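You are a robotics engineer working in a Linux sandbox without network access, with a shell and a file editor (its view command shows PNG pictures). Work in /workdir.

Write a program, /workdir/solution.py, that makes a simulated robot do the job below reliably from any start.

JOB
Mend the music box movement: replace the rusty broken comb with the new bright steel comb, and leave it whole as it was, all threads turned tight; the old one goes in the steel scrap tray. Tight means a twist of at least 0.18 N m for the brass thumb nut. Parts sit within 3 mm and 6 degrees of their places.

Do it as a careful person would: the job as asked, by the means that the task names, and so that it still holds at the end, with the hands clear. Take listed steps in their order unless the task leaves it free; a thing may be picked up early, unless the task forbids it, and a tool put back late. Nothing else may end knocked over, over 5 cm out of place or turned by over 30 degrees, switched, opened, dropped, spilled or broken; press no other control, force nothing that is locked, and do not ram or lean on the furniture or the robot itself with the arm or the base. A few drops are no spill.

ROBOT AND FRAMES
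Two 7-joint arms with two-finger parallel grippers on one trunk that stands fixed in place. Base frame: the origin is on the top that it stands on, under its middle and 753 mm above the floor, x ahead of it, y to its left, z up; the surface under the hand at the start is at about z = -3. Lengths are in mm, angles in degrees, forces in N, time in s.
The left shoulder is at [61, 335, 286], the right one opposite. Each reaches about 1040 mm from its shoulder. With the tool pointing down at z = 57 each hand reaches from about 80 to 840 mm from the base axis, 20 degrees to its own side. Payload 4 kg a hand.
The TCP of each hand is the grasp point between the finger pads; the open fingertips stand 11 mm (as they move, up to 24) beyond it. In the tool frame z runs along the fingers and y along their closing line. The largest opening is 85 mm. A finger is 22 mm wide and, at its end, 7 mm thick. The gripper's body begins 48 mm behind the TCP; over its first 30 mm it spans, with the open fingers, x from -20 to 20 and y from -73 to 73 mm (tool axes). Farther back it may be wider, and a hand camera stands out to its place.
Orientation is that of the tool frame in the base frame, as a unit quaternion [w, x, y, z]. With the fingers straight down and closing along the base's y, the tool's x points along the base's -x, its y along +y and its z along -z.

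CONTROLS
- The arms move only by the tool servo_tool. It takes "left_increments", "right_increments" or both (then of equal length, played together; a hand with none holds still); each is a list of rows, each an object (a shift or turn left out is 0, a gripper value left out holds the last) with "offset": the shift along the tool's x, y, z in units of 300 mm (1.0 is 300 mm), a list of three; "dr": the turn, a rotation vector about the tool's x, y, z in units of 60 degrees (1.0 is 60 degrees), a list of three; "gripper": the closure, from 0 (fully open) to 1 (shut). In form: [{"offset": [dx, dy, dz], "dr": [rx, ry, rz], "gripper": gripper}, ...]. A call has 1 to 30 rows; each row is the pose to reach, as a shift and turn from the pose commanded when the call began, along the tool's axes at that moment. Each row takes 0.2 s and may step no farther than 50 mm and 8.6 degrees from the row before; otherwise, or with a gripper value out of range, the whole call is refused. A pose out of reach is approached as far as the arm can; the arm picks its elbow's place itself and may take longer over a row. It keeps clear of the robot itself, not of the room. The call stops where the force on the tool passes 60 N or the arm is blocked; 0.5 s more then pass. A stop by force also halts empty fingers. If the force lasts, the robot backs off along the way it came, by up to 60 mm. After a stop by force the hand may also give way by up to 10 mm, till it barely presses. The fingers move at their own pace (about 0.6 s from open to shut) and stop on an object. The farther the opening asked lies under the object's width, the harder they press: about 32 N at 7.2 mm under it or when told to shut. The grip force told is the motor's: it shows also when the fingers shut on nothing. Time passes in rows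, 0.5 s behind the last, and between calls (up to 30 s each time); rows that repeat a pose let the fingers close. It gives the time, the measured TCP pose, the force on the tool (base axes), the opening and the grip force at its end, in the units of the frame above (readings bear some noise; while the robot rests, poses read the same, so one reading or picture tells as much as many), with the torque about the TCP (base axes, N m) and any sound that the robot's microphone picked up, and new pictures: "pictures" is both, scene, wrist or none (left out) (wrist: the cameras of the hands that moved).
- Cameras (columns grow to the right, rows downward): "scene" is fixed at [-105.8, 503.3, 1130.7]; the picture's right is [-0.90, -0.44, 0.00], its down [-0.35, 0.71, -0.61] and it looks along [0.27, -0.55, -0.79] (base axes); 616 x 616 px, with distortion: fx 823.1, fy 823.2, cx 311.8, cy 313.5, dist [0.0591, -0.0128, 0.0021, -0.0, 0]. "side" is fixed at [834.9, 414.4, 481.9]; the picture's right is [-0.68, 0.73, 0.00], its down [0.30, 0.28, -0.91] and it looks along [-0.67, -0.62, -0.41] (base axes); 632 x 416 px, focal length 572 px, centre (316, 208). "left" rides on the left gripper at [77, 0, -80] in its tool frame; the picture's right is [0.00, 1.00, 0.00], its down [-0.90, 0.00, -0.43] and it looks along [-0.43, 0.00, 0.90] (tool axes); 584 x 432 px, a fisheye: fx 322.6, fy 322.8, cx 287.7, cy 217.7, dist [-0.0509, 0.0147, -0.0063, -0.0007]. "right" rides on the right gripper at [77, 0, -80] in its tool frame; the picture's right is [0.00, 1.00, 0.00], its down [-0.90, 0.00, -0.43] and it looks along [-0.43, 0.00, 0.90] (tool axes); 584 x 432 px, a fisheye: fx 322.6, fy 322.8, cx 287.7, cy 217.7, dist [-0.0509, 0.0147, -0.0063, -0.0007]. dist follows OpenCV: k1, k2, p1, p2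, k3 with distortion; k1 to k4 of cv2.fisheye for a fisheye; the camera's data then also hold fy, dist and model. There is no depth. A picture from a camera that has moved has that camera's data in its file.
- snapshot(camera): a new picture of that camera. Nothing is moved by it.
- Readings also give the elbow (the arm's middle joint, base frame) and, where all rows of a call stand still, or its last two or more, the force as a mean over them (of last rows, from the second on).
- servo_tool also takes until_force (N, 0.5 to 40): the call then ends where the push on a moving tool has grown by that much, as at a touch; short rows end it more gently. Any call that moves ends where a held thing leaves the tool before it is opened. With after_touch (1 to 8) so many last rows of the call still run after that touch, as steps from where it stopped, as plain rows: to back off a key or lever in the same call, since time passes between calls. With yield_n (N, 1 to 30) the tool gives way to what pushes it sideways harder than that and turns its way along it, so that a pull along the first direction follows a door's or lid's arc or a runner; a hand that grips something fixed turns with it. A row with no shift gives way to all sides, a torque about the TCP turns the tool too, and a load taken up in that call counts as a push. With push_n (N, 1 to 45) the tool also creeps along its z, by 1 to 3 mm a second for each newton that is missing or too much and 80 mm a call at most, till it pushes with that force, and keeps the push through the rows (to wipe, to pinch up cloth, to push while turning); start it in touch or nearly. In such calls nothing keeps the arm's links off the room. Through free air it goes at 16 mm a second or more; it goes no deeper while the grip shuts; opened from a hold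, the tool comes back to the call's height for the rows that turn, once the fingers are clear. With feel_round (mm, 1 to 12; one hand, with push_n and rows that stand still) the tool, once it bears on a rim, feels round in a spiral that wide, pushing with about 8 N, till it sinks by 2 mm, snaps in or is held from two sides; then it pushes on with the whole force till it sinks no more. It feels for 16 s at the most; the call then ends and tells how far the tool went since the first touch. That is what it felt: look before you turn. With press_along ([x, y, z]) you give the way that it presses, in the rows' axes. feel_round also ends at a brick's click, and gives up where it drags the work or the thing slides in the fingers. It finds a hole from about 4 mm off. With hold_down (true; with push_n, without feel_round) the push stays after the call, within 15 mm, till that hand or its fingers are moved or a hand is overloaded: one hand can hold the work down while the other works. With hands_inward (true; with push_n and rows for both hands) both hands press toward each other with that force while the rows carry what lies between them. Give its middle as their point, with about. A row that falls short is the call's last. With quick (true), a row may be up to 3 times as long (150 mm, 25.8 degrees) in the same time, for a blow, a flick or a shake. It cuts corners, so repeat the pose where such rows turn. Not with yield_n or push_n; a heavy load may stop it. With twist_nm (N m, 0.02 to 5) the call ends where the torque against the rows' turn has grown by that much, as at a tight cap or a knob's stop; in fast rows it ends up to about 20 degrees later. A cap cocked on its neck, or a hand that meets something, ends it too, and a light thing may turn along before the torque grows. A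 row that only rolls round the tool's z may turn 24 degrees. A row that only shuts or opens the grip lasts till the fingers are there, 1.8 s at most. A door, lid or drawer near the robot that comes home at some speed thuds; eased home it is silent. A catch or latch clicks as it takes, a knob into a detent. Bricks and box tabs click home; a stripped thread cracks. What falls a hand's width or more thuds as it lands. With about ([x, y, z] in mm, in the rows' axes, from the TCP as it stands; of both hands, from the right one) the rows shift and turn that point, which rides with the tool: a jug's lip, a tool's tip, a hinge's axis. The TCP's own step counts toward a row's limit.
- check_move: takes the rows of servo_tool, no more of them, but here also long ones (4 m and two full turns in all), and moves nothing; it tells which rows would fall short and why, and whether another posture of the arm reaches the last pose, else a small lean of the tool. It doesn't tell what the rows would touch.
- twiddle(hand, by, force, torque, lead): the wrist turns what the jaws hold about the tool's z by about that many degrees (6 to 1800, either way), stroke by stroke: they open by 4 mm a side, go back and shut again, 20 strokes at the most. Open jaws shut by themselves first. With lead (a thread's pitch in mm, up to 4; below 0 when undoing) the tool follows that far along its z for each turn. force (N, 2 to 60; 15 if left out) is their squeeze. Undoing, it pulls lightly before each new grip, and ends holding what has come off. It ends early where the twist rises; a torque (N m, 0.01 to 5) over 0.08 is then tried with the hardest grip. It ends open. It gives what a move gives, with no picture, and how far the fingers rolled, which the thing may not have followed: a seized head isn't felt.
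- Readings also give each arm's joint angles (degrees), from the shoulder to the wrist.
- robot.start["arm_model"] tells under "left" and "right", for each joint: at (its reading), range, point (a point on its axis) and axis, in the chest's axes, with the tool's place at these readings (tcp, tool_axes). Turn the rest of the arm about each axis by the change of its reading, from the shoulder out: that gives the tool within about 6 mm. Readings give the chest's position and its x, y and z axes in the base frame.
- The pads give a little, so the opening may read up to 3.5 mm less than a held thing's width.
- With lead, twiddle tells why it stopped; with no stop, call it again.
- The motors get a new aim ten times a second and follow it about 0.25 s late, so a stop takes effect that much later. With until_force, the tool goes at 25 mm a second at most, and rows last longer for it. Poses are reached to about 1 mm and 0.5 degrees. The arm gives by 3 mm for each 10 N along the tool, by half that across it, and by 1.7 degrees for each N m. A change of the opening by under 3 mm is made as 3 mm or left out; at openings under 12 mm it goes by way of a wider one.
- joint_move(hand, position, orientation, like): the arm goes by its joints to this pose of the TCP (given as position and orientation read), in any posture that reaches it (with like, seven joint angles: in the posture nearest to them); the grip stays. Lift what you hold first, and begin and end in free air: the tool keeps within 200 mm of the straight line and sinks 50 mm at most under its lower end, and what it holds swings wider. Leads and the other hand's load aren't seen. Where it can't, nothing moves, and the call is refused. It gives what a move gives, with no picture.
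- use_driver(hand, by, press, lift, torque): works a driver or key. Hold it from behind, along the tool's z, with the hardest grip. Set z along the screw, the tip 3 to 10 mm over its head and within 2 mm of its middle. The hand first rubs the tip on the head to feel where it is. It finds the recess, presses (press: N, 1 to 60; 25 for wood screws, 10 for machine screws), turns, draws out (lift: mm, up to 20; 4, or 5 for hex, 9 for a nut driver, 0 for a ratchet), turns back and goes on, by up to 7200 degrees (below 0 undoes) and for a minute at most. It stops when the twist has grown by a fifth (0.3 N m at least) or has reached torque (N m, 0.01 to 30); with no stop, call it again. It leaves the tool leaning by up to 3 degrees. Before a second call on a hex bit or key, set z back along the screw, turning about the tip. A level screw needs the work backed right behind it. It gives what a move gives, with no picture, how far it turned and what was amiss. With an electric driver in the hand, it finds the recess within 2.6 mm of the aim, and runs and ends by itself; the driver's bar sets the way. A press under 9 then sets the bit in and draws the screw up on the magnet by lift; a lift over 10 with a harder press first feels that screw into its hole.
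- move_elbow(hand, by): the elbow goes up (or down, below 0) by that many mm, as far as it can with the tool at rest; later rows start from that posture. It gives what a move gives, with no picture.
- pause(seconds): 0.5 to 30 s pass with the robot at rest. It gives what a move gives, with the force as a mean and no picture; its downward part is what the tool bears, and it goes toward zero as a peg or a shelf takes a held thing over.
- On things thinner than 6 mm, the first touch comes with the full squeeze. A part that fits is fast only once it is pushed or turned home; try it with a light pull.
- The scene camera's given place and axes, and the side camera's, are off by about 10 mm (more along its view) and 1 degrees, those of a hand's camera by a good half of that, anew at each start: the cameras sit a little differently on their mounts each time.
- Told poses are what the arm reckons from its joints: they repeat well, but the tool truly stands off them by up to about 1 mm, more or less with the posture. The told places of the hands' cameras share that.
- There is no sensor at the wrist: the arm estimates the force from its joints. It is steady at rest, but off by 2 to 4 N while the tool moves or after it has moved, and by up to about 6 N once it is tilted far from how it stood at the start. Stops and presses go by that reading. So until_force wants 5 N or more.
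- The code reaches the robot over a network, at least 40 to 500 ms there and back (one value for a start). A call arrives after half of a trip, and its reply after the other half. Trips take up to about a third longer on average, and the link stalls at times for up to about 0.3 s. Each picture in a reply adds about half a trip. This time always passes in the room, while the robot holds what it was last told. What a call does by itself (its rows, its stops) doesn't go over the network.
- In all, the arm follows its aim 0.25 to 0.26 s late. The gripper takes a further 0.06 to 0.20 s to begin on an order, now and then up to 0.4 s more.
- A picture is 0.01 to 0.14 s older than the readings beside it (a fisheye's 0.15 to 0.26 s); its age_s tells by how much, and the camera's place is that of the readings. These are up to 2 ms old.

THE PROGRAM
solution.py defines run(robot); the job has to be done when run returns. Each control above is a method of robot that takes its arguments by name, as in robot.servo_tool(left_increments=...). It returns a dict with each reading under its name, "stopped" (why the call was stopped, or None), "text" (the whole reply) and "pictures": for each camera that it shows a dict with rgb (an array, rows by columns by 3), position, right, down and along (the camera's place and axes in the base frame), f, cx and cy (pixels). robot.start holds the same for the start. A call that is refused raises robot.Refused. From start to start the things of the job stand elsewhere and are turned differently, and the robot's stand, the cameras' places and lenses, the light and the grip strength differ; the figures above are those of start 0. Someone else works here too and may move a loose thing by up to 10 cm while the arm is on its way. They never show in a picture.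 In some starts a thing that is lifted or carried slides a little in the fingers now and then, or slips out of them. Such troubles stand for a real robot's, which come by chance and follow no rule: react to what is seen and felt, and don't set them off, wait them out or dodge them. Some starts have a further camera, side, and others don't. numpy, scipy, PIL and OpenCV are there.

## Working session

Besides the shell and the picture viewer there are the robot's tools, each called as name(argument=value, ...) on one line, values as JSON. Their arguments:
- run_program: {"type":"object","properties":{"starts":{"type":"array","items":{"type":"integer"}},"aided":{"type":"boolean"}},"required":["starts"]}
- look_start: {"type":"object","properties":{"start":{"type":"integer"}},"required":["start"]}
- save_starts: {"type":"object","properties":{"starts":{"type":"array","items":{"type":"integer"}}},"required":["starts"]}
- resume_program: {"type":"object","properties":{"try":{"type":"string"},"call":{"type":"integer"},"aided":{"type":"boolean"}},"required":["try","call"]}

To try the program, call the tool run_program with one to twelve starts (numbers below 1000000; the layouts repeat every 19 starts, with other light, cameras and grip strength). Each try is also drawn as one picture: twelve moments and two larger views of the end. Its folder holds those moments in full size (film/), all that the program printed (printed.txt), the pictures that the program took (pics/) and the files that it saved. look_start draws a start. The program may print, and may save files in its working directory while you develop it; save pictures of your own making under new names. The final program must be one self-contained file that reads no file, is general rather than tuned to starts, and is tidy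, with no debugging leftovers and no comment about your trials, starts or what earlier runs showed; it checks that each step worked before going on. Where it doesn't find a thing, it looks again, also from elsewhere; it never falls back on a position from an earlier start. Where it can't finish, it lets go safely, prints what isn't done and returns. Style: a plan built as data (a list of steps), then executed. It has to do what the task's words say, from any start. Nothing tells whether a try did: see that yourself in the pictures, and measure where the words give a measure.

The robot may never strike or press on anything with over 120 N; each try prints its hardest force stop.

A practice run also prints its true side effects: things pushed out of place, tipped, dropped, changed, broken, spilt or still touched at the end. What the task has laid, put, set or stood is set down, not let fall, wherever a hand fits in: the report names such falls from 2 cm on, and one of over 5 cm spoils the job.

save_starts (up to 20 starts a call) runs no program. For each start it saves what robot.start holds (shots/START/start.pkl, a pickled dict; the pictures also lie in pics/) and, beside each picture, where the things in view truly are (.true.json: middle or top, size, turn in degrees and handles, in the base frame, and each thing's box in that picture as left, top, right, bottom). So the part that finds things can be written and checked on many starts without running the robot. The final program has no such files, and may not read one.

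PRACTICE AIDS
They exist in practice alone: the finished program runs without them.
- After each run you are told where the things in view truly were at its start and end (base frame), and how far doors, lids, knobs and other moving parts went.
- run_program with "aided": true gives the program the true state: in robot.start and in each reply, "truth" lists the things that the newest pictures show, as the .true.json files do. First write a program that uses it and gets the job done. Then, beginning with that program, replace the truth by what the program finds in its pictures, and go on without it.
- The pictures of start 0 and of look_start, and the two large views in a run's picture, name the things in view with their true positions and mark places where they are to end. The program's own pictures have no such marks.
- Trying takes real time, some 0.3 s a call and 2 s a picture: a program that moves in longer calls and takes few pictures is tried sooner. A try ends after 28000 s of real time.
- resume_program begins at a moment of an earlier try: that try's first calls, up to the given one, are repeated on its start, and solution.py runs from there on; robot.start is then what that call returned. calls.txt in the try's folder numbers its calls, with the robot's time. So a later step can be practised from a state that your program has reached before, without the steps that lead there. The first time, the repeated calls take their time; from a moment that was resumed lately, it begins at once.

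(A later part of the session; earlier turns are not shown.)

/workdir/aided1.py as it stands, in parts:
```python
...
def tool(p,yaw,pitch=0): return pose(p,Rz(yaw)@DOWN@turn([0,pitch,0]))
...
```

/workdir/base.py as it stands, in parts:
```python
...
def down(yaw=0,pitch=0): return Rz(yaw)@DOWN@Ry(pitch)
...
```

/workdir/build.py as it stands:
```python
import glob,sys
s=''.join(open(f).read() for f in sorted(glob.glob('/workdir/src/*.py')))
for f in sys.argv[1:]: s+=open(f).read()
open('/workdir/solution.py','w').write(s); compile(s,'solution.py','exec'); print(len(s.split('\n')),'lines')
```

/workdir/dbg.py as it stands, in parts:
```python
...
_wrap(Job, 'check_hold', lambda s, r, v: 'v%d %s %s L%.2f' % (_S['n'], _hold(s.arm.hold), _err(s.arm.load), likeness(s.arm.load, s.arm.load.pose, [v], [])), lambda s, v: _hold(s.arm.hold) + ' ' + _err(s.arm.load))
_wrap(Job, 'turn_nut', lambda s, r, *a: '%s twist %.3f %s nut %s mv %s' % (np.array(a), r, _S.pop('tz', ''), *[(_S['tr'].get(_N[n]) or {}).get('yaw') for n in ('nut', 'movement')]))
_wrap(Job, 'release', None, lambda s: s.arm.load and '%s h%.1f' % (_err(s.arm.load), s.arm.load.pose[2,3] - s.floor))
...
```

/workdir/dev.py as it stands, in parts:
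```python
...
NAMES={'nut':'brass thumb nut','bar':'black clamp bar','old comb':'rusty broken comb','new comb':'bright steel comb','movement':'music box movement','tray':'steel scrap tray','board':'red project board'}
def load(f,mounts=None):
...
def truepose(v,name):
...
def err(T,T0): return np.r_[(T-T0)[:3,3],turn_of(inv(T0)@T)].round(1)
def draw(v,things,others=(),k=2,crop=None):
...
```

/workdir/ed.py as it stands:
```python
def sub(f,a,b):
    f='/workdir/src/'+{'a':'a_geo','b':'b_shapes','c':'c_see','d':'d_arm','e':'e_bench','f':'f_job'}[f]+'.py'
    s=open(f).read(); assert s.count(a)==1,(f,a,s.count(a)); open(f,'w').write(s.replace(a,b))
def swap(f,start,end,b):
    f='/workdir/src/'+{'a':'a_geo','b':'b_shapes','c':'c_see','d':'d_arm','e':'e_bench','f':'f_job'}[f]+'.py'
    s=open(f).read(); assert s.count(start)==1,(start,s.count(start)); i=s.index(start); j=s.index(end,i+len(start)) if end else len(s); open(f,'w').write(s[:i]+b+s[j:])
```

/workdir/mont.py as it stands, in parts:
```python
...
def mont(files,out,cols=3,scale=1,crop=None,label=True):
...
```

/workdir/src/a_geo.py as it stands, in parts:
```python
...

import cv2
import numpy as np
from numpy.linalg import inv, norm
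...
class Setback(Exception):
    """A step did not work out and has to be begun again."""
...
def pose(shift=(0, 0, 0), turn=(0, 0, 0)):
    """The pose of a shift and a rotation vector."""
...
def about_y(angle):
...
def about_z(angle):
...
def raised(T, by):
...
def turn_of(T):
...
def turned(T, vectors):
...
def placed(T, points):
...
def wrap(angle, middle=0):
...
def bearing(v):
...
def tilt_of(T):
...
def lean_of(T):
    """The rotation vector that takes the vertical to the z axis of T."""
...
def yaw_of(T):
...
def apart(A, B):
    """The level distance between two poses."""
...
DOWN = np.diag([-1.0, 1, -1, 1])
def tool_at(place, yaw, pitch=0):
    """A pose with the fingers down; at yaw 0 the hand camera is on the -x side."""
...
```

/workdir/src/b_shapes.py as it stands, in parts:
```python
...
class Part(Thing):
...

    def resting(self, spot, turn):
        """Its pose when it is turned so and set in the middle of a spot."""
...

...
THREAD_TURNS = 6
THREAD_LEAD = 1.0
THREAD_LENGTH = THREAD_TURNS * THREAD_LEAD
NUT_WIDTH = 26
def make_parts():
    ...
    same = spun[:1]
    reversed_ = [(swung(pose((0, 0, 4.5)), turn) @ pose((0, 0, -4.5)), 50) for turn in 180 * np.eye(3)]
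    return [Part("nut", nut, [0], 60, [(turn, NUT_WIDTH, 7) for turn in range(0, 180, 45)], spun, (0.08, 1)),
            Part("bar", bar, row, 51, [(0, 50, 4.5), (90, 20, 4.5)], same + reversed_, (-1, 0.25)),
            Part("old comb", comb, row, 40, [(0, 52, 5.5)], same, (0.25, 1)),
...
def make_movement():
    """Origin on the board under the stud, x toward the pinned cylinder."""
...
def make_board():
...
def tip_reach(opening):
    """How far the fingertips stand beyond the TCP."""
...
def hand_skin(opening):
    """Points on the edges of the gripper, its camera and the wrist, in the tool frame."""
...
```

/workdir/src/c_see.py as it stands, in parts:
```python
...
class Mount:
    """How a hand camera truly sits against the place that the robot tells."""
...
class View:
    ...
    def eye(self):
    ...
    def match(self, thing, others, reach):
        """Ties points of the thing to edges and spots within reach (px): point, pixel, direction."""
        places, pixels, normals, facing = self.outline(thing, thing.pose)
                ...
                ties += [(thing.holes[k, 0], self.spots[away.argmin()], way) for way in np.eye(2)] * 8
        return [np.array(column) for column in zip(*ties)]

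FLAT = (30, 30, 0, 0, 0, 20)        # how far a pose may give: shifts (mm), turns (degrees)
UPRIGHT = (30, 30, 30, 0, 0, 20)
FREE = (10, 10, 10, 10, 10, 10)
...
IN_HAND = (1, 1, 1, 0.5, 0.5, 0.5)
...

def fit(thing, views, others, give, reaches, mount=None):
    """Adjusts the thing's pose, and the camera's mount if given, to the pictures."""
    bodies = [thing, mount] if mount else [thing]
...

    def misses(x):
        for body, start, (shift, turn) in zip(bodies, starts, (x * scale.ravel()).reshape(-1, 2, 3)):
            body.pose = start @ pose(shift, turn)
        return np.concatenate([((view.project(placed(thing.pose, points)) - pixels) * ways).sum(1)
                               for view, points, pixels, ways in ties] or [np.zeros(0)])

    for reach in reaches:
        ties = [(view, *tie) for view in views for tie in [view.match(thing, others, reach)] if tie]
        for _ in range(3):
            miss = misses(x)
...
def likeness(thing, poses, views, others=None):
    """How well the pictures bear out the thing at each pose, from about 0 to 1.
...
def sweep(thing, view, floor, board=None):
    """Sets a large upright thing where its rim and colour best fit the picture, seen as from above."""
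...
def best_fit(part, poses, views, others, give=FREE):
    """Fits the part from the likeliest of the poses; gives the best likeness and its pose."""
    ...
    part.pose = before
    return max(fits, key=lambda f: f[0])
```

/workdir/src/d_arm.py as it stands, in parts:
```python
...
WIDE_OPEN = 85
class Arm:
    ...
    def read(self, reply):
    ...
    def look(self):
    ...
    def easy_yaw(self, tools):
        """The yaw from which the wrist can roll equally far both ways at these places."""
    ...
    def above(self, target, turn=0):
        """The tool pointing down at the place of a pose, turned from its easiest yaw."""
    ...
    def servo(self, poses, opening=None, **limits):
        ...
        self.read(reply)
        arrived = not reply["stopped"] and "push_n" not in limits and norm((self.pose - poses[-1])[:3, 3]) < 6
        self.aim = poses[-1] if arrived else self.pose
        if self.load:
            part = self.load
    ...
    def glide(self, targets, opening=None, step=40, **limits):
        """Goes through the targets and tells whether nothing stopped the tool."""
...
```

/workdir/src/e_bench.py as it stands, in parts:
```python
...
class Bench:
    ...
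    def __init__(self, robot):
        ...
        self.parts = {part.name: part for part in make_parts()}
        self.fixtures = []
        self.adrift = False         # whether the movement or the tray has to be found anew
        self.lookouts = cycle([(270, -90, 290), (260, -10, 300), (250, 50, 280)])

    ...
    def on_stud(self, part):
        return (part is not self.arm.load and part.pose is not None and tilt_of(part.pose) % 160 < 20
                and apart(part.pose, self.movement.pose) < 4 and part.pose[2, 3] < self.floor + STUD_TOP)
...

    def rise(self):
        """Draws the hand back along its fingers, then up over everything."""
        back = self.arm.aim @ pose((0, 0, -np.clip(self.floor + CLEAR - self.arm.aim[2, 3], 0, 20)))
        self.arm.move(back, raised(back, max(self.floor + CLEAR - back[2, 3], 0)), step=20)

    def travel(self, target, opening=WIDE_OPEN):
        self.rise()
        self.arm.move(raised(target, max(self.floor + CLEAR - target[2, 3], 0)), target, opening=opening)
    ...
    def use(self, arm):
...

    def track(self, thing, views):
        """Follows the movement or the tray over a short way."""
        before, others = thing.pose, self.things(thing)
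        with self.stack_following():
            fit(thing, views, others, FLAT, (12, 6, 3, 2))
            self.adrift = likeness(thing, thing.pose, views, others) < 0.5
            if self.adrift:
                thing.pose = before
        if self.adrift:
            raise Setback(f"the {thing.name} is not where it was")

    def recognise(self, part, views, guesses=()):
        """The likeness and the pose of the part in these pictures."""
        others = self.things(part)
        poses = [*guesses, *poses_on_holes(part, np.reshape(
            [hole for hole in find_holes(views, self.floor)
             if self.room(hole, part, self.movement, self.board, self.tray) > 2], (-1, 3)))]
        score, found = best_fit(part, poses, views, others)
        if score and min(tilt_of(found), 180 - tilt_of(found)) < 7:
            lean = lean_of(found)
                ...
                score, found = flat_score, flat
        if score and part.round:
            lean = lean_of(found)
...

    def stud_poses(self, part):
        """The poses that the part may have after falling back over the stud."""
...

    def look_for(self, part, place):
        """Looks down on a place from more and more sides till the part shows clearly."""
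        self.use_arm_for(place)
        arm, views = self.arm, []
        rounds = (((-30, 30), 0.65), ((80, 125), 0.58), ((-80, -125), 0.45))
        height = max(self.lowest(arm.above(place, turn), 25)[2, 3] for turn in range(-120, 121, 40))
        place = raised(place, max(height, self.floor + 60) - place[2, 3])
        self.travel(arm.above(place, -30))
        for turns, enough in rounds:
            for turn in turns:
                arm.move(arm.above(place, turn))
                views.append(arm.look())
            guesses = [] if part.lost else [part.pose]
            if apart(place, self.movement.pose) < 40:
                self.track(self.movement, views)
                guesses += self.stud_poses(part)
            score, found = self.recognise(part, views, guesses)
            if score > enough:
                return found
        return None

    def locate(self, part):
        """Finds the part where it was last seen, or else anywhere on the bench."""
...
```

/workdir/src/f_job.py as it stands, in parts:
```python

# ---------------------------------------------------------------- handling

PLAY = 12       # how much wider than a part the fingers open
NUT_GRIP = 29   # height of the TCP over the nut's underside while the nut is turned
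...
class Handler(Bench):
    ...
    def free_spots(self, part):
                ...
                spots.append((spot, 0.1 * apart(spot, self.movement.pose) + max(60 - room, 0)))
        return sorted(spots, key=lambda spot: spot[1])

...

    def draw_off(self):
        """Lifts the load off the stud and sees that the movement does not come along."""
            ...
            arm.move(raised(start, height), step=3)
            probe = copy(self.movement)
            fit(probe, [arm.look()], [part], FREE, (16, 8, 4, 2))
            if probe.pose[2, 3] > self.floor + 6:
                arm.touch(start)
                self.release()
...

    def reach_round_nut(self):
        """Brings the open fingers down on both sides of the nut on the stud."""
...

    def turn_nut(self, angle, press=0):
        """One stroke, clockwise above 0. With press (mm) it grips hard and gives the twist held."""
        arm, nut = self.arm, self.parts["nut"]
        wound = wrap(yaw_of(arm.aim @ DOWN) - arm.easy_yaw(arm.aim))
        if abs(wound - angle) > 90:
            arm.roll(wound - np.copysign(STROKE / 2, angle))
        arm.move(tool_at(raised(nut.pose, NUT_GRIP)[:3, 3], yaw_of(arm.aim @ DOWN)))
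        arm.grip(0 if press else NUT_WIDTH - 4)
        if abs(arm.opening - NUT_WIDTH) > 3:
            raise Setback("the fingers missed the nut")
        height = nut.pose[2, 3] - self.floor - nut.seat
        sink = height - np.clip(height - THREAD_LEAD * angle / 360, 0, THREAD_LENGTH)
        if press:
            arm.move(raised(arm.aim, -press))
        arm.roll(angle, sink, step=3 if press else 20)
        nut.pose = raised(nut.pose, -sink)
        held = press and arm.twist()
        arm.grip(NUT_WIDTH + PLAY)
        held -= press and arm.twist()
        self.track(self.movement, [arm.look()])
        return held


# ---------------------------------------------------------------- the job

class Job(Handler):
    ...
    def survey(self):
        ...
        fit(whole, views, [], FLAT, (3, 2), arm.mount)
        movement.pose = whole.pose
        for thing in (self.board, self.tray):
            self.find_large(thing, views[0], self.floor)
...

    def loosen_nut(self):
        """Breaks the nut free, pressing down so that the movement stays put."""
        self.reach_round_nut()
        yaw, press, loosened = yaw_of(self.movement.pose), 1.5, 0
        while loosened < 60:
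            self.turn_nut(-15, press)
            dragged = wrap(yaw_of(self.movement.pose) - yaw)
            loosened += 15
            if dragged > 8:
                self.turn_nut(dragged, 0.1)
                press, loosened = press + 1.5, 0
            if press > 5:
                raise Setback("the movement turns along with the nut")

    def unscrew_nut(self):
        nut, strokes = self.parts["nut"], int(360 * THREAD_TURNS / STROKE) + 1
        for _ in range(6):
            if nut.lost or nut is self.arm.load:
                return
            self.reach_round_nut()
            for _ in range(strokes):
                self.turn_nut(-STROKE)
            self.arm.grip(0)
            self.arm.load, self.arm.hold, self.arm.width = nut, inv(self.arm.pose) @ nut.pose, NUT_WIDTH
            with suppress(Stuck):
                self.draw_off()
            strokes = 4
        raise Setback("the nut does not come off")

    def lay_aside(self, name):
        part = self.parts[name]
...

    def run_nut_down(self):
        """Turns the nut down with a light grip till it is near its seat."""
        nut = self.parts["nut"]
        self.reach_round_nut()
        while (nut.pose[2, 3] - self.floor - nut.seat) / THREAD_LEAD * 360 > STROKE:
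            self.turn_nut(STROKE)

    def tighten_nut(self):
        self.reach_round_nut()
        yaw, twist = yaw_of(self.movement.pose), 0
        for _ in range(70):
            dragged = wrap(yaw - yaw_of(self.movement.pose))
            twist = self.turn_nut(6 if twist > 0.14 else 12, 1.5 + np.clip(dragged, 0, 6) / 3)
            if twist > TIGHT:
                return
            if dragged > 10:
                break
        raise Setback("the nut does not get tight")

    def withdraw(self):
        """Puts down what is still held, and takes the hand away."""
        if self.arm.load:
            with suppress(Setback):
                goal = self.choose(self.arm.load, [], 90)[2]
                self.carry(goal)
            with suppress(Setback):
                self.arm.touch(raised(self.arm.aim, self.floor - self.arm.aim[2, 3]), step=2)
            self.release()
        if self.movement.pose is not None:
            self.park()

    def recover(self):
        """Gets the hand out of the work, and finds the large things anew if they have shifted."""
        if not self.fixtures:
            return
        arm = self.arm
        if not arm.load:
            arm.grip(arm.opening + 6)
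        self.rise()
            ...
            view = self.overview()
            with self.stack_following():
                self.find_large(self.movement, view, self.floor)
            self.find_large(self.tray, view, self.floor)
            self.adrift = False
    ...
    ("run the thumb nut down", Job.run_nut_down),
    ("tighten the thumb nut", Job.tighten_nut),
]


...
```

```bash
cd /workdir && cat > t9.py <<'E'
from dev import *
ims=[]
for f in ('012_start1/v026','012_start4/v026','012_start6/v028'):
    v=load(f'runs/{f}.pkl'); m=make_movement(); T=m.pose=v.d['poses']['movement']; n=make_parts()[0]; n.pose=v.d['poses']['nut']
    l0=likeness(m,T,[v],[n]); fit(m,[v],[n],FREE,(16,8,4,2)); print(f,l0,err(m.pose,T),likeness(m,m.pose,[v],[n])); ims.append(draw(v,[m],k=1))
v=load('runs/012_start4/v052.pkl'); b=make_parts()[1]; b.pose=v.d['poses']['bar']; ims.append(draw(v,[b],k=3,crop=216)); print(likeness(b,b.pose,[v],[]))
s,b.pose=best_fit(b,[v.tool@pose((x,0,z))@v.d['hold'] for x in (-3,-1.5,0,1.5) for z in (-2,0,2,4)],[v],[],IN_HAND); ims.append(draw(v,[b],k=3,crop=216)); print(s,b.pose[:3,3],v.tr[NAMES['bar']])
mont(ims,'v/a.png',3,0.8)
E
python t9.py; awk '$1>=474 && $1<=487' runs/012_start4/log.txt | cut -c1-220; grep 'check_hold\|release\|recognise' runs/012_start6/log.txt | cut -c1-150
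```

```text
012_start1/v026 0.8809925409311978 [-2.8 -2.6  7.4  1.1  1.   0.3] 0.8187051661140474
012_start4/v026 0.891320776481022 [ 2.1  0.8  1.7 -9.  -5.6 -2.6] 0.8018250729143738
012_start6/v028 0.891796613486692 [-0.2  0.1  0.1  0.8  0.   0.3] 0.8987172968704671
0.7756368854646827
0.8155398009129419 [259.83 -46.01  93.02] {'name': 'black clamp bar', 'centre': [262.0, -46.0, 90.0], 'size': [50.0, 20.0, 9.0], 'yaw': -96.0, 'tilt': 0, 'foot_top_z': [86.0, 95.0]}
 474.4    . r #270 [261.8 -46.5 109.4] y173 t0 F [-0.1  1.  -1.7] w 50.0 J [ 52  23  -2 121   2  36 -63] 
 474.4    . look 52
 474.4 check_hold [ 0.1  0.  13.7] p-180.0 bar at[262.  -46.5  91.2] y53 t180 ERR[-0.  -0.5  1.2] y59 (t0)
 474.4 check_hold v52 [-2.1 -0.2 16.4] p-179.7 bar at[259.8 -46.   88.5] y-4 t180 ERR[-2.2 -0.  -1.5] y2 (t0) L0.82 (0s)
 474.4 track movement at[292.2 -49.7  39.9] y-7 t0 ERR[ 0.2  0.3 -0.1] y-1 (t0) L0.86 (0s)
 476.5    . r #272 [263.3 -46.7  96.1] y173 t0 F [-0.7 -0.9 -1.5] w 50.0 J [ 52  25  -2 122   2  33 -63] 
 477.6    . r #273 [263.4 -46.6  96.2] y173 t0 F [-2.8 -0.7 -0.4] w 50.0 J [ 52  25  -2 122   2  33 -63] 
 478.7    . r #274 [264.  -46.7  96.2] y174 t0 F [-4.4  1.1 -0.9] w 50.0 J [ 52  25  -2 122   2  33 -62] 
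 481.6    . r #275 [265.3 -46.7  83. ] y174 t0 F [ 0.1  0.2 -1.3] w 50.0 J [ 52  27  -2 123   2  31 -63] until_force 
 484.4    . r #276 [265.2 -47.3  76.6] y174 t0 F [0.5 0.7 0.4] w 50.0 J [ 52  27  -2 123   2  29 -63] feel_round the right tool went since the first touch: [-0.2, -0.6, -6.3] | stopped in row 3 (right hand): it sank and 
 485.9    . r #277 [265.2 -47.3  76.6] y174 t0 F [0.9 0.3 0.3] w 50.0 J [ 53  27  -2 123   2  29 -63] until_force 
 485.9 release bar at[263.3 -46.9  55.7] y-131 t180 ERR[-1.7  0.1 -2.3] y-125 (t0) h57.3
  32.7 recognise new comb v1-4 0.00 False (0s)
  46.0 recognise new comb v5-6 0.78 new comb at[165.3 226.2   9.2] y-124 t0 ERR[ 1.3 -0.8  1.2] y0 (t0) (0s)
  53.3 recognise new comb v7-8 0.83 new comb at[165.2 226.4   8.8] y-124 t0 ERR[ 1.2 -0.6  0.8] y0 (t0) (0s)
 254.6 release nut at[218.6 145.1  10.6] y-55 t0 ERR[ 0.6 -1.9  0.6] y132 (t0) h-0.1
 263.1 recognise nut v30-31 0.87 nut at[218.3 145.8  10.1] y90 t0 ERR[ 0.3 -1.2  0.1] y-83 (t0) (0s)
 288.2 release bar at[275.7 189.3   8. ] y95 t0 ERR[0.7 0.3 1. ] y0 (t0) h0.3
 297.2 recognise bar v35-36 0.85 bar at[276.  188.4   7.8] y-83 t180 ERR[ 1.  -0.6  0.8] y-178 (t0) (0s)
 353.1 release old comb at[ 235.3 -184.9   12.9] y95 t0 ERR[0.3 0.1 0.9] y-0 (t0) h4.2
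 361.8 recognise old comb v45-46 0.78 old comb at[ 236.2 -184.2   11.5] y95 t0 ERR[ 1.2  0.8 -0.5] y-0 (t0) (0s)
 381.5 recognise new comb v47-48 0.85 new comb at[165.3 226.3   8.4] y-124 t0 ERR[ 1.3 -0.7  0.4] y0 (t0) (0s)
 403.0 check_hold [-0.   0.  22.5] p0.0 new comb at[243.6   2.3  92.4] y9 t0 ERR[-0.4 -0.7 -0.6] y1 (t1)
 403.0 check_hold v50 [-1.1  0.2 21.8] p0.2 new comb at[244.7   2.5  93.1] y9 t0 ERR[ 0.7 -0.5  0.1] y1 (t1) L0.86 (0s)
 410.9 release new comb at[245.    2.2  48.9] y10 t0 ERR[ 1.  -0.8  0.9] y1 (t1) h40.2
 421.3 recognise bar v51-52 0.85 bar at[275.5 187.8   7.3] y-97 t180 ERR[ 0.5 -1.2  0.3] y168 (t0) (0s)
 436.0 check_hold [-0.   0.  13.7] p-180.0 bar at[231.   -0.5  91.6] y90 t180 ERR[ 0.  -0.5  0.6] y80 (t1)
 436.0 check_hold v54 [-2.   0.1 16. ] p-179.7 bar at[229.   -0.8  89.3] y129 t180 ERR[-2.  -0.8 -1.7] y119 (t1) L0.83 (0s)
 443.9 release bar at[228.4  -0.8  56.1] y152 t179 ERR[-1.6 -1.8 -1.9] y142 (t0) h57.3
 451.9 recognise bar v55-56 0.69 bar at[231.3   0.2  59.6] y10 t0 ERR[ 1.3 -0.8  1.6] y-0 (t0) (0s)
 459.6 recognise nut v57-58 0.88 nut at[218.7 145.9  10.9] y90 t0 ERR[ 0.7 -1.1  0.9] y-83 (t0) (0s)
 474.7 check_hold [-0.2  0.  25.2] p0.0 nut at[230.4  -1.1  94.7] y69 t0 ERR[ 0.4 -1.1  0.7] y-84 (t0)
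 474.7 check_hold v60 [ 1.1  0.1 23.4] p0.2 nut at[231.    0.2  96.5] y69 t0 ERR[1.  0.2 2.5] y-84 (t0) L0.51 (0s)
 479.5 release nut at[230.8  -1.3  78.5] y69 t0 ERR[ 0.8 -0.3  2.5] y-83 (t0) h67.8
```

View /workdir/v/a.png

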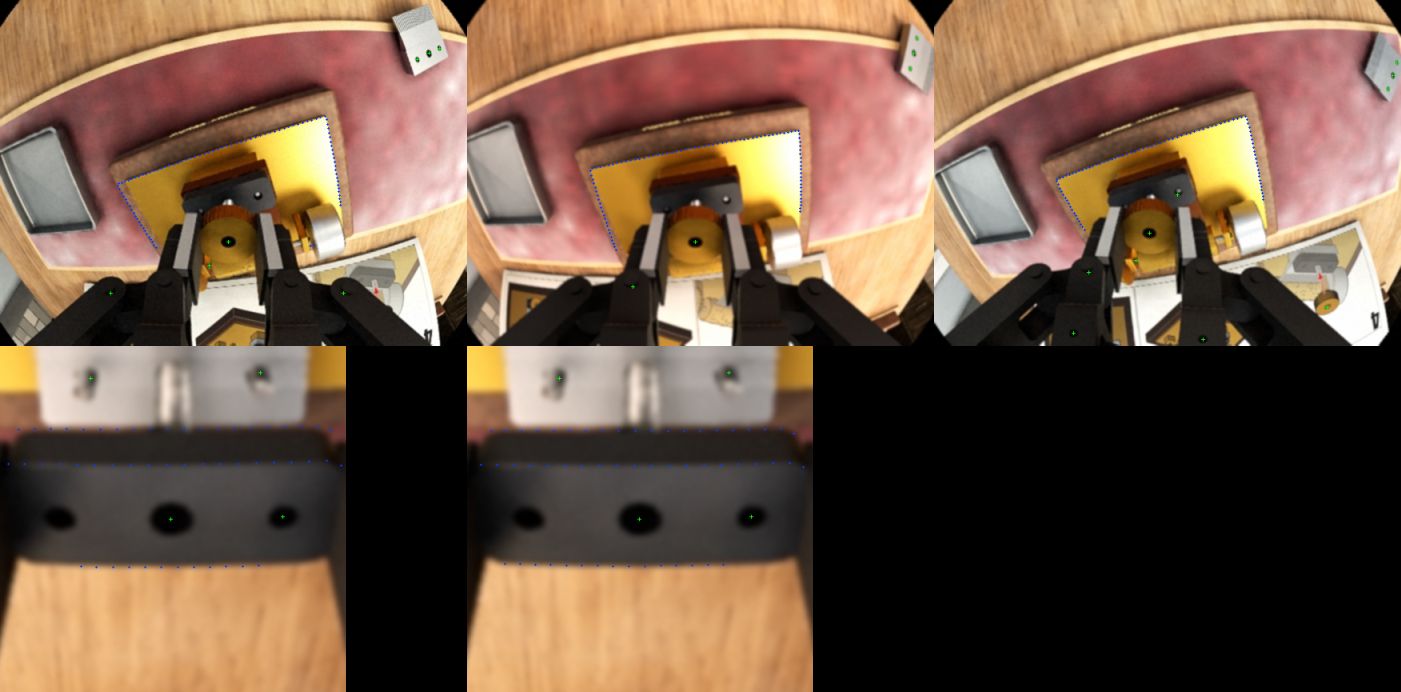

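```bash
cd /workdir && awk '($1>=33 && $1<=55) || ($1>=376 && $1<=397)' runs/012_start6/log.txt | grep -v look | cut -c1-200; sed -n '24,31p' runs/012_start6/calls.txt | cut -c1-200; grep -h "out of reach" runs/0*/log.txt runs/0*/printed.txt | head -3 | cut -c150-600
```

```text
  39.9    . r #17 [211.4   1.9 127.8] y-175 t0 F [-1.8 -1.  -1.1] w 0.0 J [ 64  22  -2 117   1  41 -61] 
  42.5    . r #18 [174.6 180.   74. ] y-112 t0 F [-1.1 -0.7  1.5] w 85.2 J [ 68  45 -16  88  15  50 -22] 
  43.4    . r #19 [174.8 179.7  74.5] y-112 t0 F [-1.2 -0.2  0.6] w 85.2 J [ 68  45 -16  88  15  50 -22] 
  46.0    . r #21 [175.9 179.9  74.5] y-52 t0 F [-0.7  0.   1.5] w 85.2 J [ 59  48 -31  87  29  53  28] 
  46.0 recognise new comb v5-6 0.78 new comb at[165.3 226.2   9.2] y-124 t0 ERR[ 1.3 -0.8  1.2] y0 (t0) (0s)
  48.0    . r #23 [174.8 180.  127.6] y-52 t0 F [-2.  -0.1 -0.2] w 85.2 J [ 58  44 -33  84  26  60  30] 
  50.5    . r #24 [171.6 237.6 127.3] y-111 t0 F [-0.6 -1.6  0.5] w 85.2 J [ 70  47 -18  71  14  64 -20] 
  51.4    . r #25 [171.9 237.2 126.8] y-111 t0 F [-0.3 -1.8  0.6] w 85.2 J [ 70  47 -18  71  14  64 -19] 
  53.3    . r #27 [171.9 237.2 126.5] y-81 t0 F [-1.9 -0.7  0.4] w 85.2 J [ 66  48 -25  71  20  65   6] right hand out of reach, approached as far as the arm can: row 5 (row 5: the arm would meet the 
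  53.3 recognise new comb v7-8 0.83 new comb at[165.2 226.4   8.8] y-124 t0 ERR[ 1.2 -0.6  0.8] y0 (t0) (0s)
  53.3 carry_out ==== loosen_nut () #28
  54.9    . r #29 [171.8 237.3 126.7] y-81 t0 F [-1.7 -0.9  0.4] w 85.2 J [ 66  48 -25  71  20  65   6] 
 378.1    . r #247 [172.4 237.2 128.1] y-111 t0 F [-1.9 -0.1  0. ] w 85.2 J [ 68  47 -21  71  17  64 -21] 
 379.0    . r #248 [172.6 237.1 128.3] y-111 t0 F [-2.  -0.1  0. ] w 85.2 J [ 68  47 -21  72  17  64 -21] 
 381.5    . r #250 [173.4 237.6 128.5] y-58 t0 F [-1.7 -0.6  0.3] w 85.2 J [ 62  50 -33  71  27  67  25] right hand out of reach, approached as far as the arm can: row 8 (row 8: the arm would meet the
 381.5 recognise new comb v47-48 0.85 new comb at[165.3 226.3   8.4] y-124 t0 ERR[ 1.3 -0.7  0.4] y0 (t0) (0s)
 381.5    . check every row is in reach
 381.5 choose new comb hold [-0.   0.  22.1] p-0.0 w52 goal [-0.  0. 40.] t0 (0s)
 383.3    . r #253 [173.3 237.6 128.6] y-59 t0 F [-1.6 -0.6  0.3] w 85.2 J [ 62  50 -33  71  26  67  25] 
 386.4    . r #254 [172.6 237.4  55.6] y-131 t0 F [-0.9 -1.6  1.7] w 64.5 J [ 71  52 -14  76  13  54 -39] 
 387.8    . r #256 [172.5 237.2  43.9] y-131 t0 F [-1.7 -0.9  1.7] w 64.5 J [ 71  53 -14  76  13  52 -39] 
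 389.8    . r #257 [172.2 237.2  25.4] y-131 t0 F [-3.2 -0.3  1.2] w 64.5 J [ 72  54 -13  77  13  50 -39] until_force 
 391.7    . r #258 [171.9 237.2  25.5] y-131 t0 F [ 0.3 -0.8  1.7] w 52.5 J [ 72  54 -13  76  13  51 -39] 
 396.7    . r #259 [186.7  98.8  89.8] y-55 t0 F [-0.5 -0.2 -0.1] w 52.5 J [ 50  40 -37 103  32  48  23] 
 396.7 SETBACK in carry the right arm did not get through
24 50.5 s servo_tool
25 51.4 s servo_tool
26 51.5 s snapshot
27 53.3 s servo_tool
28 53.5 s snapshot
29 54.9 s servo_tool
30 56.9 s servo_tool
31 58.0 s servo_tool
   63 -126] right hand out of reach, approached as far as the arm can: row 1 (row 1: joint 4 at its end (1 is at the shoulder); short by 8.0 mm and 0.0 degrees)
 the arm can: row 5 (row 5: the arm would meet the other arm; short by 0.0 mm and 8.0 degrees)
s the arm can: row 8 (row 8: the arm would meet the other arm; short by 0.0 mm and 8.0 degrees)
```

```bash
cd /workdir && python - <<'E'
from ed import *
# --- fit with guides
sub('c','''def fit(thing, views, others, give, reaches, mount=None):
    """Adjusts the thing's pose, and the camera's mount if given, to the pictures."""''','''def fit(thing, views, others, give, reaches, mount=None, ties=None):
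    """Adjusts the thing's pose, and the camera's mount if given, to the pictures.

    Each round ties the thing to what lies within its reach; the first takes the ties given, if any.
    """''')
sub('c','''        ties = [(view, *tie) for view in views for tie in [view.match(thing, others, reach)] if tie]
''','''        ties = ties or [tie for view in views for tie in view.match(thing, others, reach)]
''')
sub('c','''        misses(x)


''','''        misses(x)
        ties = None


''')
sub('c','''        return [np.array(column) for column in zip(*ties)]''','''        return [(self, *map(np.array, zip(*ties)))] if ties else []''')
sub('c','within reach (px): point, pixel, direction.','within reach (px): view, points, pixels, ways.')
sub('e','''        with self.stack_following():
            fit(movement, views, [], give, (24, 16, 10, 6, 3, 2), arm.mount)
''','''        ties = []
        for view in views:
            seeming = copy(movement)
            sweep(seeming, view, self.floor, self.board)
            fit(seeming, [view], [], UPRIGHT, (8, 4, 2))
            ties += view.match(seeming, [], 3)
        with self.stack_following():
            fit(movement, views, [], give, (30, 10, 6, 3, 2), arm.mount, ties)
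''')
swap('e','    def track(','    def recognise','''    def track(self, thing, views):
        """Follows the movement or the tray, which may have slid or turned."""
        others, fits = self.things(thing), []
        for afresh in (False, True):
            seeming = copy(thing)
            if afresh:
                sweep(seeming, views[-1], self.floor)
            fit(seeming, views, others, FLAT, (8, 4, 2))
            fits.append((likeness(seeming, seeming.pose, views, others), seeming.pose))
            if fits[-1][0] > 0.68:
                break
        score, found = max(fits, key=itemgetter(0))
        self.adrift = score < 0.5 or apart(found, thing.pose) > 20
        if self.adrift:
            raise Setback(f"the {thing.name} is not where it was")
        with self.stack_following():
            thing.pose = found

''')
sub('a','\nimport cv2','from operator import itemgetter\n\nimport cv2')
sub('c','key=lambda f: f[0]','key=itemgetter(0)')
sub('f','key=lambda spot: spot[1]','key=itemgetter(1)')
swap('e','        if score and part.round:','    def stud_poses','''        return score, part.plainest(found) if score else None

''')
sub('b','''    def resting(''','''    def plainest(self, found):
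        """Of the poses in which it looks as in the one found, the most upright and least turned."""
        if self.round:
            lean = lean_of(found)
            return pose(found[:3, 3], lean) @ about_z(bearing(lean) - 90)
        if len(self.twins) > 1 and tilt_of(found) > 90:
            found = found @ pose((0, 0, self.height), (0, 180, 0))
        return min((found @ twin for twin, _ in self.twins), key=lambda T: norm(turn_of(inv(self.pose) @ T)))

    def resting(''')
swap('b','    reversed_ =','    return [Part','')
sub('b','same + reversed_','same + [(about_z(180), 50)]')
sub('e','tilt_of(part.pose) % 160 < 20','tilt_of(part.pose) < 20')
swap('e','    def look_for(','    def locate','''    def look_for(self, part, place):
        """Looks down on a place from more and more sides till the part shows clearly."""
        self.use_arm_for(place)
        arm, views = self.arm, []
        vantages = [self.lowest(arm.above(place, turn), 25) for turn in (30, -30, -80, -125, 80, 125)]
        vantages = [tool for tool in vantages if self.room(placed(tool, hand_skin(WIDE_OPEN))) > 20]
        height = max([self.floor + 60, *(tool[2, 3] for tool in vantages)])
        for tool, enough in zip(vantages, (1, 0.64, 0.6, 0.55, 0.5, 0.45)):
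            tool = raised(tool, height - tool[2, 3])
            with suppress(Setback):
                arm.move(tool) if apart(arm.aim, tool) < 5 else self.travel(tool)
            views.append(arm.look())
            guesses = [] if part.lost else [part.pose]
            if apart(place, self.movement.pose) < 40:
                self.track(self.movement, views)
                guesses += self.stud_poses(part)
            score, found = self.recognise(part, views, guesses)
            if score > (0.45 if tool is vantages[-1] else enough):
                return found
        return None

''')
sub('e','''        for tool, enough in zip(vantages, (1, 0.64, 0.6, 0.55, 0.5, 0.45)):
            tool = raised(tool, height - tool[2, 3])
            with suppress(Setback):
                arm.move(tool) if apart(arm.aim, tool) < 5 else self.travel(tool)
            views.append(arm.look())
''','''        for tool, enough in zip(vantages, np.linspace(0.68, 0.45, len(vantages))):
            with suppress(Setback):
                (arm.move if views and apart(arm.aim, tool) < 5 else self.travel)(raised(tool, height - tool[2, 3]))
            views.append(arm.look())
            if len(views) < 2:
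                continue
''')
sub('e','if score > (0.45 if tool is vantages[-1] else enough):','if score > enough:')
swap('e','    def rise(','    def travel','''    def rise(self):
        """Draws the hand back along its fingers, then up over everything."""
        if self.arm.aim[2, 3] < self.floor + CLEAR - 3:
            back = self.arm.aim @ pose((0, 0, -15))
            self.arm.move(back, raised(back, max(self.floor + CLEAR - back[2, 3], 0)), step=20)

''')
# --- arm
sub('d','''        arrived = not reply["stopped"] and "push_n" not in limits and norm((self.pose - poses[-1])[:3, 3]) < 6
        self.aim = poses[-1] if arrived else self.pose
''','''        miss = inv(poses[-1]) @ self.pose
        arrived = not reply["stopped"] and norm(miss[:3, 3]) < 6 and norm(turn_of(miss)) < 4
        as_asked = arrived and "push_n" not in limits and "out of reach" not in reply["text"]
        self.aim = poses[-1] if as_asked else self.pose
''')
# --- job
swap('f','            probe = copy(self.movement)','                arm.touch(start)','''            if self.comes_along(height, [arm.look()]):
''')
sub('f','''    def draw_off(''','''    def comes_along(self, height, views):
        """Whether the movement looks lifted by its stud rather than standing on the board."""
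        def borne_out(rise, tilt):
            seeming = copy(self.movement)
            seeming.pose = raised(seeming.pose, rise) @ about_y(tilt)
            fit(seeming, views, [self.arm.load], FLAT, (5, 3, 2))
            return likeness(seeming, seeming.pose, views, [self.arm.load])

        standing = borne_out(0, 0)
        return standing < 0.68 and any(borne_out(height, share * height) > standing for share in (0, 0.3, 0.6))

    def draw_off(''')
swap('f','    def turn_nut(','\n\n# ------','''    def turn_nut(self, angle, press=0):
        """One stroke, clockwise above 0; with press (mm) it grips hard and bears down.

        Gives the twist that the nut held against the hard grip, and how far the movement turned along.
        """
        arm, nut, yaw = self.arm, self.parts["nut"], yaw_of(self.movement.pose)
        wound = wrap(yaw_of(arm.aim @ DOWN) - arm.easy_yaw(arm.aim))
        if abs(wound - angle) > 90:
            arm.roll(wound - np.copysign(STROKE / 2, angle))
        arm.grip(0 if press else NUT_WIDTH - 4)
        if abs(arm.opening - NUT_WIDTH) > 3:
            raise Setback("the fingers missed the nut")
        sink = 0 if press else THREAD_LEAD * angle / 360
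        nut.pose = raised(nut.pose, -sink)
        if press:
            arm.move(raised(arm.aim, -press))
        arm.roll(angle, sink, step=3 if press else 20)
        twist = arm.twist() if press else 0
        arm.grip(NUT_WIDTH + PLAY)
        if press:
            twist -= arm.twist()
            arm.move(raised(arm.aim, press - THREAD_LEAD * angle / 360))
        self.track(self.movement, [arm.look()])
        return twist, np.sign(angle) * wrap(yaw - yaw_of(self.movement.pose))
''')
swap('f','    def loosen_nut(','    def lay_aside','''    def loosen_nut(self):
        """Breaks the nut free, bearing down the harder the more the movement turns along."""
        self.reach_round_nut()
        for press in (1.5, 3, 4.5):
            dragged = self.turn_nut(-25, press)[1]
            if dragged < 6:
                dragged += self.turn_nut(-35, press)[1]
            if dragged < 6:
                return
            self.turn_nut(dragged, 0.1)
        raise Setback("the movement turns along with the nut")

    def unscrew_nut(self):
        """Turns the nut up to the end of its thread and lifts it off."""
        arm, nut = self.right, self.parts["nut"]
        if nut.lost or nut is arm.load:
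            return
        self.reach_round_nut()
        to_go = 360 * THREAD_TURNS - self.turned_up() + 70
        strokes = int(to_go / STROKE) + 1
        for _ in range(strokes):
            if self.turn_nut(-to_go / strokes)[1] > 6:
                break
        nut.pose = raised(self.movement.pose, nut.seat + THREAD_LENGTH)
        arm.grip(0)
        arm.load, arm.hold, arm.width = nut, inv(arm.pose) @ nut.pose, NUT_WIDTH
        self.draw_off()

''')
sub('f','''    def reach_round_nut(''','''    def turned_up(self):
        """By how many degrees the nut is off its seat."""
        nut = self.parts["nut"]
        return 360 * np.clip((nut.pose[2, 3] - self.floor - nut.seat) / THREAD_LEAD, 0, THREAD_TURNS)

    def reach_round_nut(''')
swap('f','    def run_nut_down(','    def withdraw','''    def run_nut_down(self):
        """Turns the nut down with a light grip till it is near its seat."""
        self.reach_round_nut()
        while self.turned_up() > 65:
            if self.turn_nut(min(STROKE, self.turned_up() - 45))[1] > 6:
                break

    def tighten_nut(self):
        """Turns on by small steps till the nut holds the twist."""
        self.reach_round_nut()
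        twist = dragged = 0
        for _ in range(60):
            twist, slid = self.turn_nut(6 if twist > 0.14 else 14, 1.5 + np.clip(dragged, 0, 6) / 3)
            dragged += slid
            if twist > TIGHT:
                return
            if dragged > 10:
                break
        raise Setback("the nut does not get tight")

    def straighten(self):
        """Slides the movement back by its clamp bar if the work has dragged it off its place."""
        arm, movement, bar = self.right, self.movement, self.parts["bar"]
        width = bar.grips[0][1]
        on_bar = tool_at((0, 0, bar.seat + 2 + tip_reach(width)), 180)
        self.use(arm)
        for _ in range(3):
            self.travel(movement.pose @ raised(on_bar, 45), width + PLAY)
            self.track(movement, [arm.look()])
            if apart(movement.pose, self.home) < 15 and abs(yaw_of(inv(self.home) @ movement.pose)) < 10:
                return
            arm.touch(movement.pose @ on_bar, step=3)
            arm.grip(0)
            arm.glide([self.home @ on_bar], step=3, until_force=20)
            arm.grip(width + PLAY)
        raise Setback("the movement does not go back to its place")

''')
sub('f','''        movement.pose = whole.pose
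''','''        self.home = movement.pose = whole.pose
''')
sub('e','''        self.fixtures = []
''','''        self.fixtures = []
        self.home = None            # where the movement stood at first
''')
sub('f','''Job.tighten_nut),
''','''Job.tighten_nut),
    ("leave the movement in its place", Job.straighten),
''')
s=open('dbg.py').read()
s=s.replace("'%s twist %.3f %s nut %s mv %s' % (np.array(a), r,","'%s twist %.3f drag %.1f %s nut %s mv %s' % (np.array(a), *r,")
open('dbg.py','w').write(s)
E
cat > t8.py <<'E'
from dev import *
import sys
from multiprocessing import Pool
def one(d):
    cv2.setNumThreads(1)
    ms={'right':Mount()}
    vs=[load(f'{d}/{n}.pkl',ms) for n in (('sr','k0','k1','k2') if d<'runs/012' else ('v001','v002','v003','v004'))]
    m=make_movement(); b=make_board(); T0=truepose(vs[0],'movement'); b.pose=truepose(vs[0],'board'); sweep(m,vs[0],0,b); fit(m,vs[:1],[],UPRIGHT,(6,3,2))
    ties=[]; o=[]
    for v in vs:
        s=copy(m); sweep(s,v,m.pose[2,3],b); fit(s,[v],[],UPRIGHT,(8,4,2)); ties+=v.match(s,[],3); o.append(likeness(s,s.pose,[v],[]))
    fit(m,vs,[],UPRIGHT,(30,10,6,3,2),ms['right'],ties); print(d[5:],np.array(o),err(m.pose,T0)[:3],err(ms['right'].pose,np.eye(4)),np.array([likeness(m,m.pose,[v],[]) for v in vs]))
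Pool(2).map(one,sys.argv[1:])
E
python t8.py runs/012_start3 runs/008_start{3,7,8,10,12} runs/011_start{0,9,11,14,16}; python build.py dbg.py
```

```text
008_start7 [0.84 0.91 0.93 0.9 ] [-0.5 -4.7 -0.3] [-9.3  0.3 -1.2  0.6  0.8 -0.4] [0.84 0.9  0.91 0.88]
008_start8 [0.84 0.9  0.93 0.89] [4.5 5.  0.5] [ 4.4  9.2 -0.6  0.9 -0.8  0.1] [0.84 0.75 0.89 0.9 ]
008_start10 [0.83 0.91 0.92 0.89] [ 0.3  1.9 -2.2] [ 0.9 -1.9  7.8 -0.1 -0.3 -0. ] [0.83 0.91 0.91 0.89]
008_start12 [0.85 0.91 0.92 0.9 ] [ 1.4 -1.   1. ] [-1.8  1.9 -0.4 -0.2  0.2 -0.6] [0.85 0.91 0.92 0.9 ]
011_start16 [0.87 0.88 0.86 0.84] [-0.8 -0.4 -0.5] [ 0.5 -0.9  1.  -0.1 -0.   0.1] [0.86 0.88 0.86 0.84]
012_start3 [0.83 0.88 0.8  0.85] [0.2 0.5 2.3] [  2.3  -5.7 -11.9  -0.2   0.6  -0.3] [0.84 0.86 0.81 0.85]
008_start3 [0.83 0.89 0.9  0.87] [  1.4 -15.2   2. ] [ -7.5  -0.4 -10.9   0.4  -0.6  -0.1] [0.83 0.9  0.88 0.88]
011_start0 [0.84 0.85 0.87 0.86] [0.7 1.2 0.2] [-5.1 -2.5  7.4  0.2 -0.3  0.1] [0.85 0.86 0.86 0.85]
011_start9 [0.8  0.9  0.84 0.88] [-0.5 -0.2 -1.1] [ 5.6 -0.5 -1.5  0.5  0.1  0.2] [0.8  0.9  0.85 0.88]
011_start11 [0.85 0.9  0.89 0.86] [ 0.3 -0.8  2.4] [-4.7 -5.5  2.7 -0.9  0.3  0.2] [0.85 0.9  0.88 0.86]
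011_start14 [0.87 0.88 0.86 0.87] [-0.2 -0.5  0.2] [ 0.5 -4.6  9.5  0.4  0.2  0. ] [0.86 0.89 0.85 0.87]
1391 lines
```

```bash
cd /workdir && python - <<'E'
import pickle
for s in (3,7,8):
    for n in ('sr','k0','k2'):
        D=pickle.load(open(f'runs/008_start{s}/{n}.pkl','rb')); T={t['name']:t for t in D['truth'] if 'centre' in t}
        print(s,n,T['music box movement']['centre'],T['music box movement']['size'],T['brass thumb nut']['centre'])
E
cat > lg.sh <<'E'
#!/bin/bash
# brief digest of runs
for d in "$@"; do echo "== $d"; grep -E 'SETBACK|Traceback|Error' $d/log.txt | cut -c1-140 | head -12
grep 'turn_nut \[ *[0-9]*\. ' $d/log.txt | sed -E 's/.*twist (\S+) drag (\S+).*/\1/' | tr '\n' ' '; echo " feel: $(grep -c feel_round $d/log.txt) end: $(tail -1 $d/log.txt | cut -c1-7)"
grep recognise $d/log.txt | sed -E 's/.*recognise (\S+).* v([0-9-]+) (\S+).*/\1:\2:\3/' | tr '\n' ' ' | cut -c1-420; echo; done
E
chmod +x lg.sh
```

```text
3 sr [273.0, -13.0, 39.0] [170.0, 130.0, 74.0] [243.0, -10.0, 69.0]
3 k0 [273.0, -13.0, 39.0] [170.0, 130.0, 74.0] [243.0, -10.0, 69.0]
3 k2 [273.0, -13.0, 39.0] [170.0, 130.0, 74.0] [243.0, -10.0, 69.0]
7 sr [218.0, -5.0, 38.0] [170.0, 130.0, 74.0] [189.0, 2.0, 69.0]
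7 k0 [218.0, -5.0, 38.0] [170.0, 130.0, 74.0] [189.0, 2.0, 69.0]
7 k2 [218.0, -5.0, 38.0] [170.0, 130.0, 74.0] [189.0, 2.0, 69.0]
8 sr [289.0, 10.0, 38.0] [170.0, 130.0, 74.0] [259.0, 7.0, 68.0]
8 k0 [289.0, 10.0, 38.0] [170.0, 130.0, 74.0] [259.0, 7.0, 68.0]
8 k2 [289.0, 10.0, 38.0] [170.0, 130.0, 74.0] [259.0, 7.0, 68.0]
```

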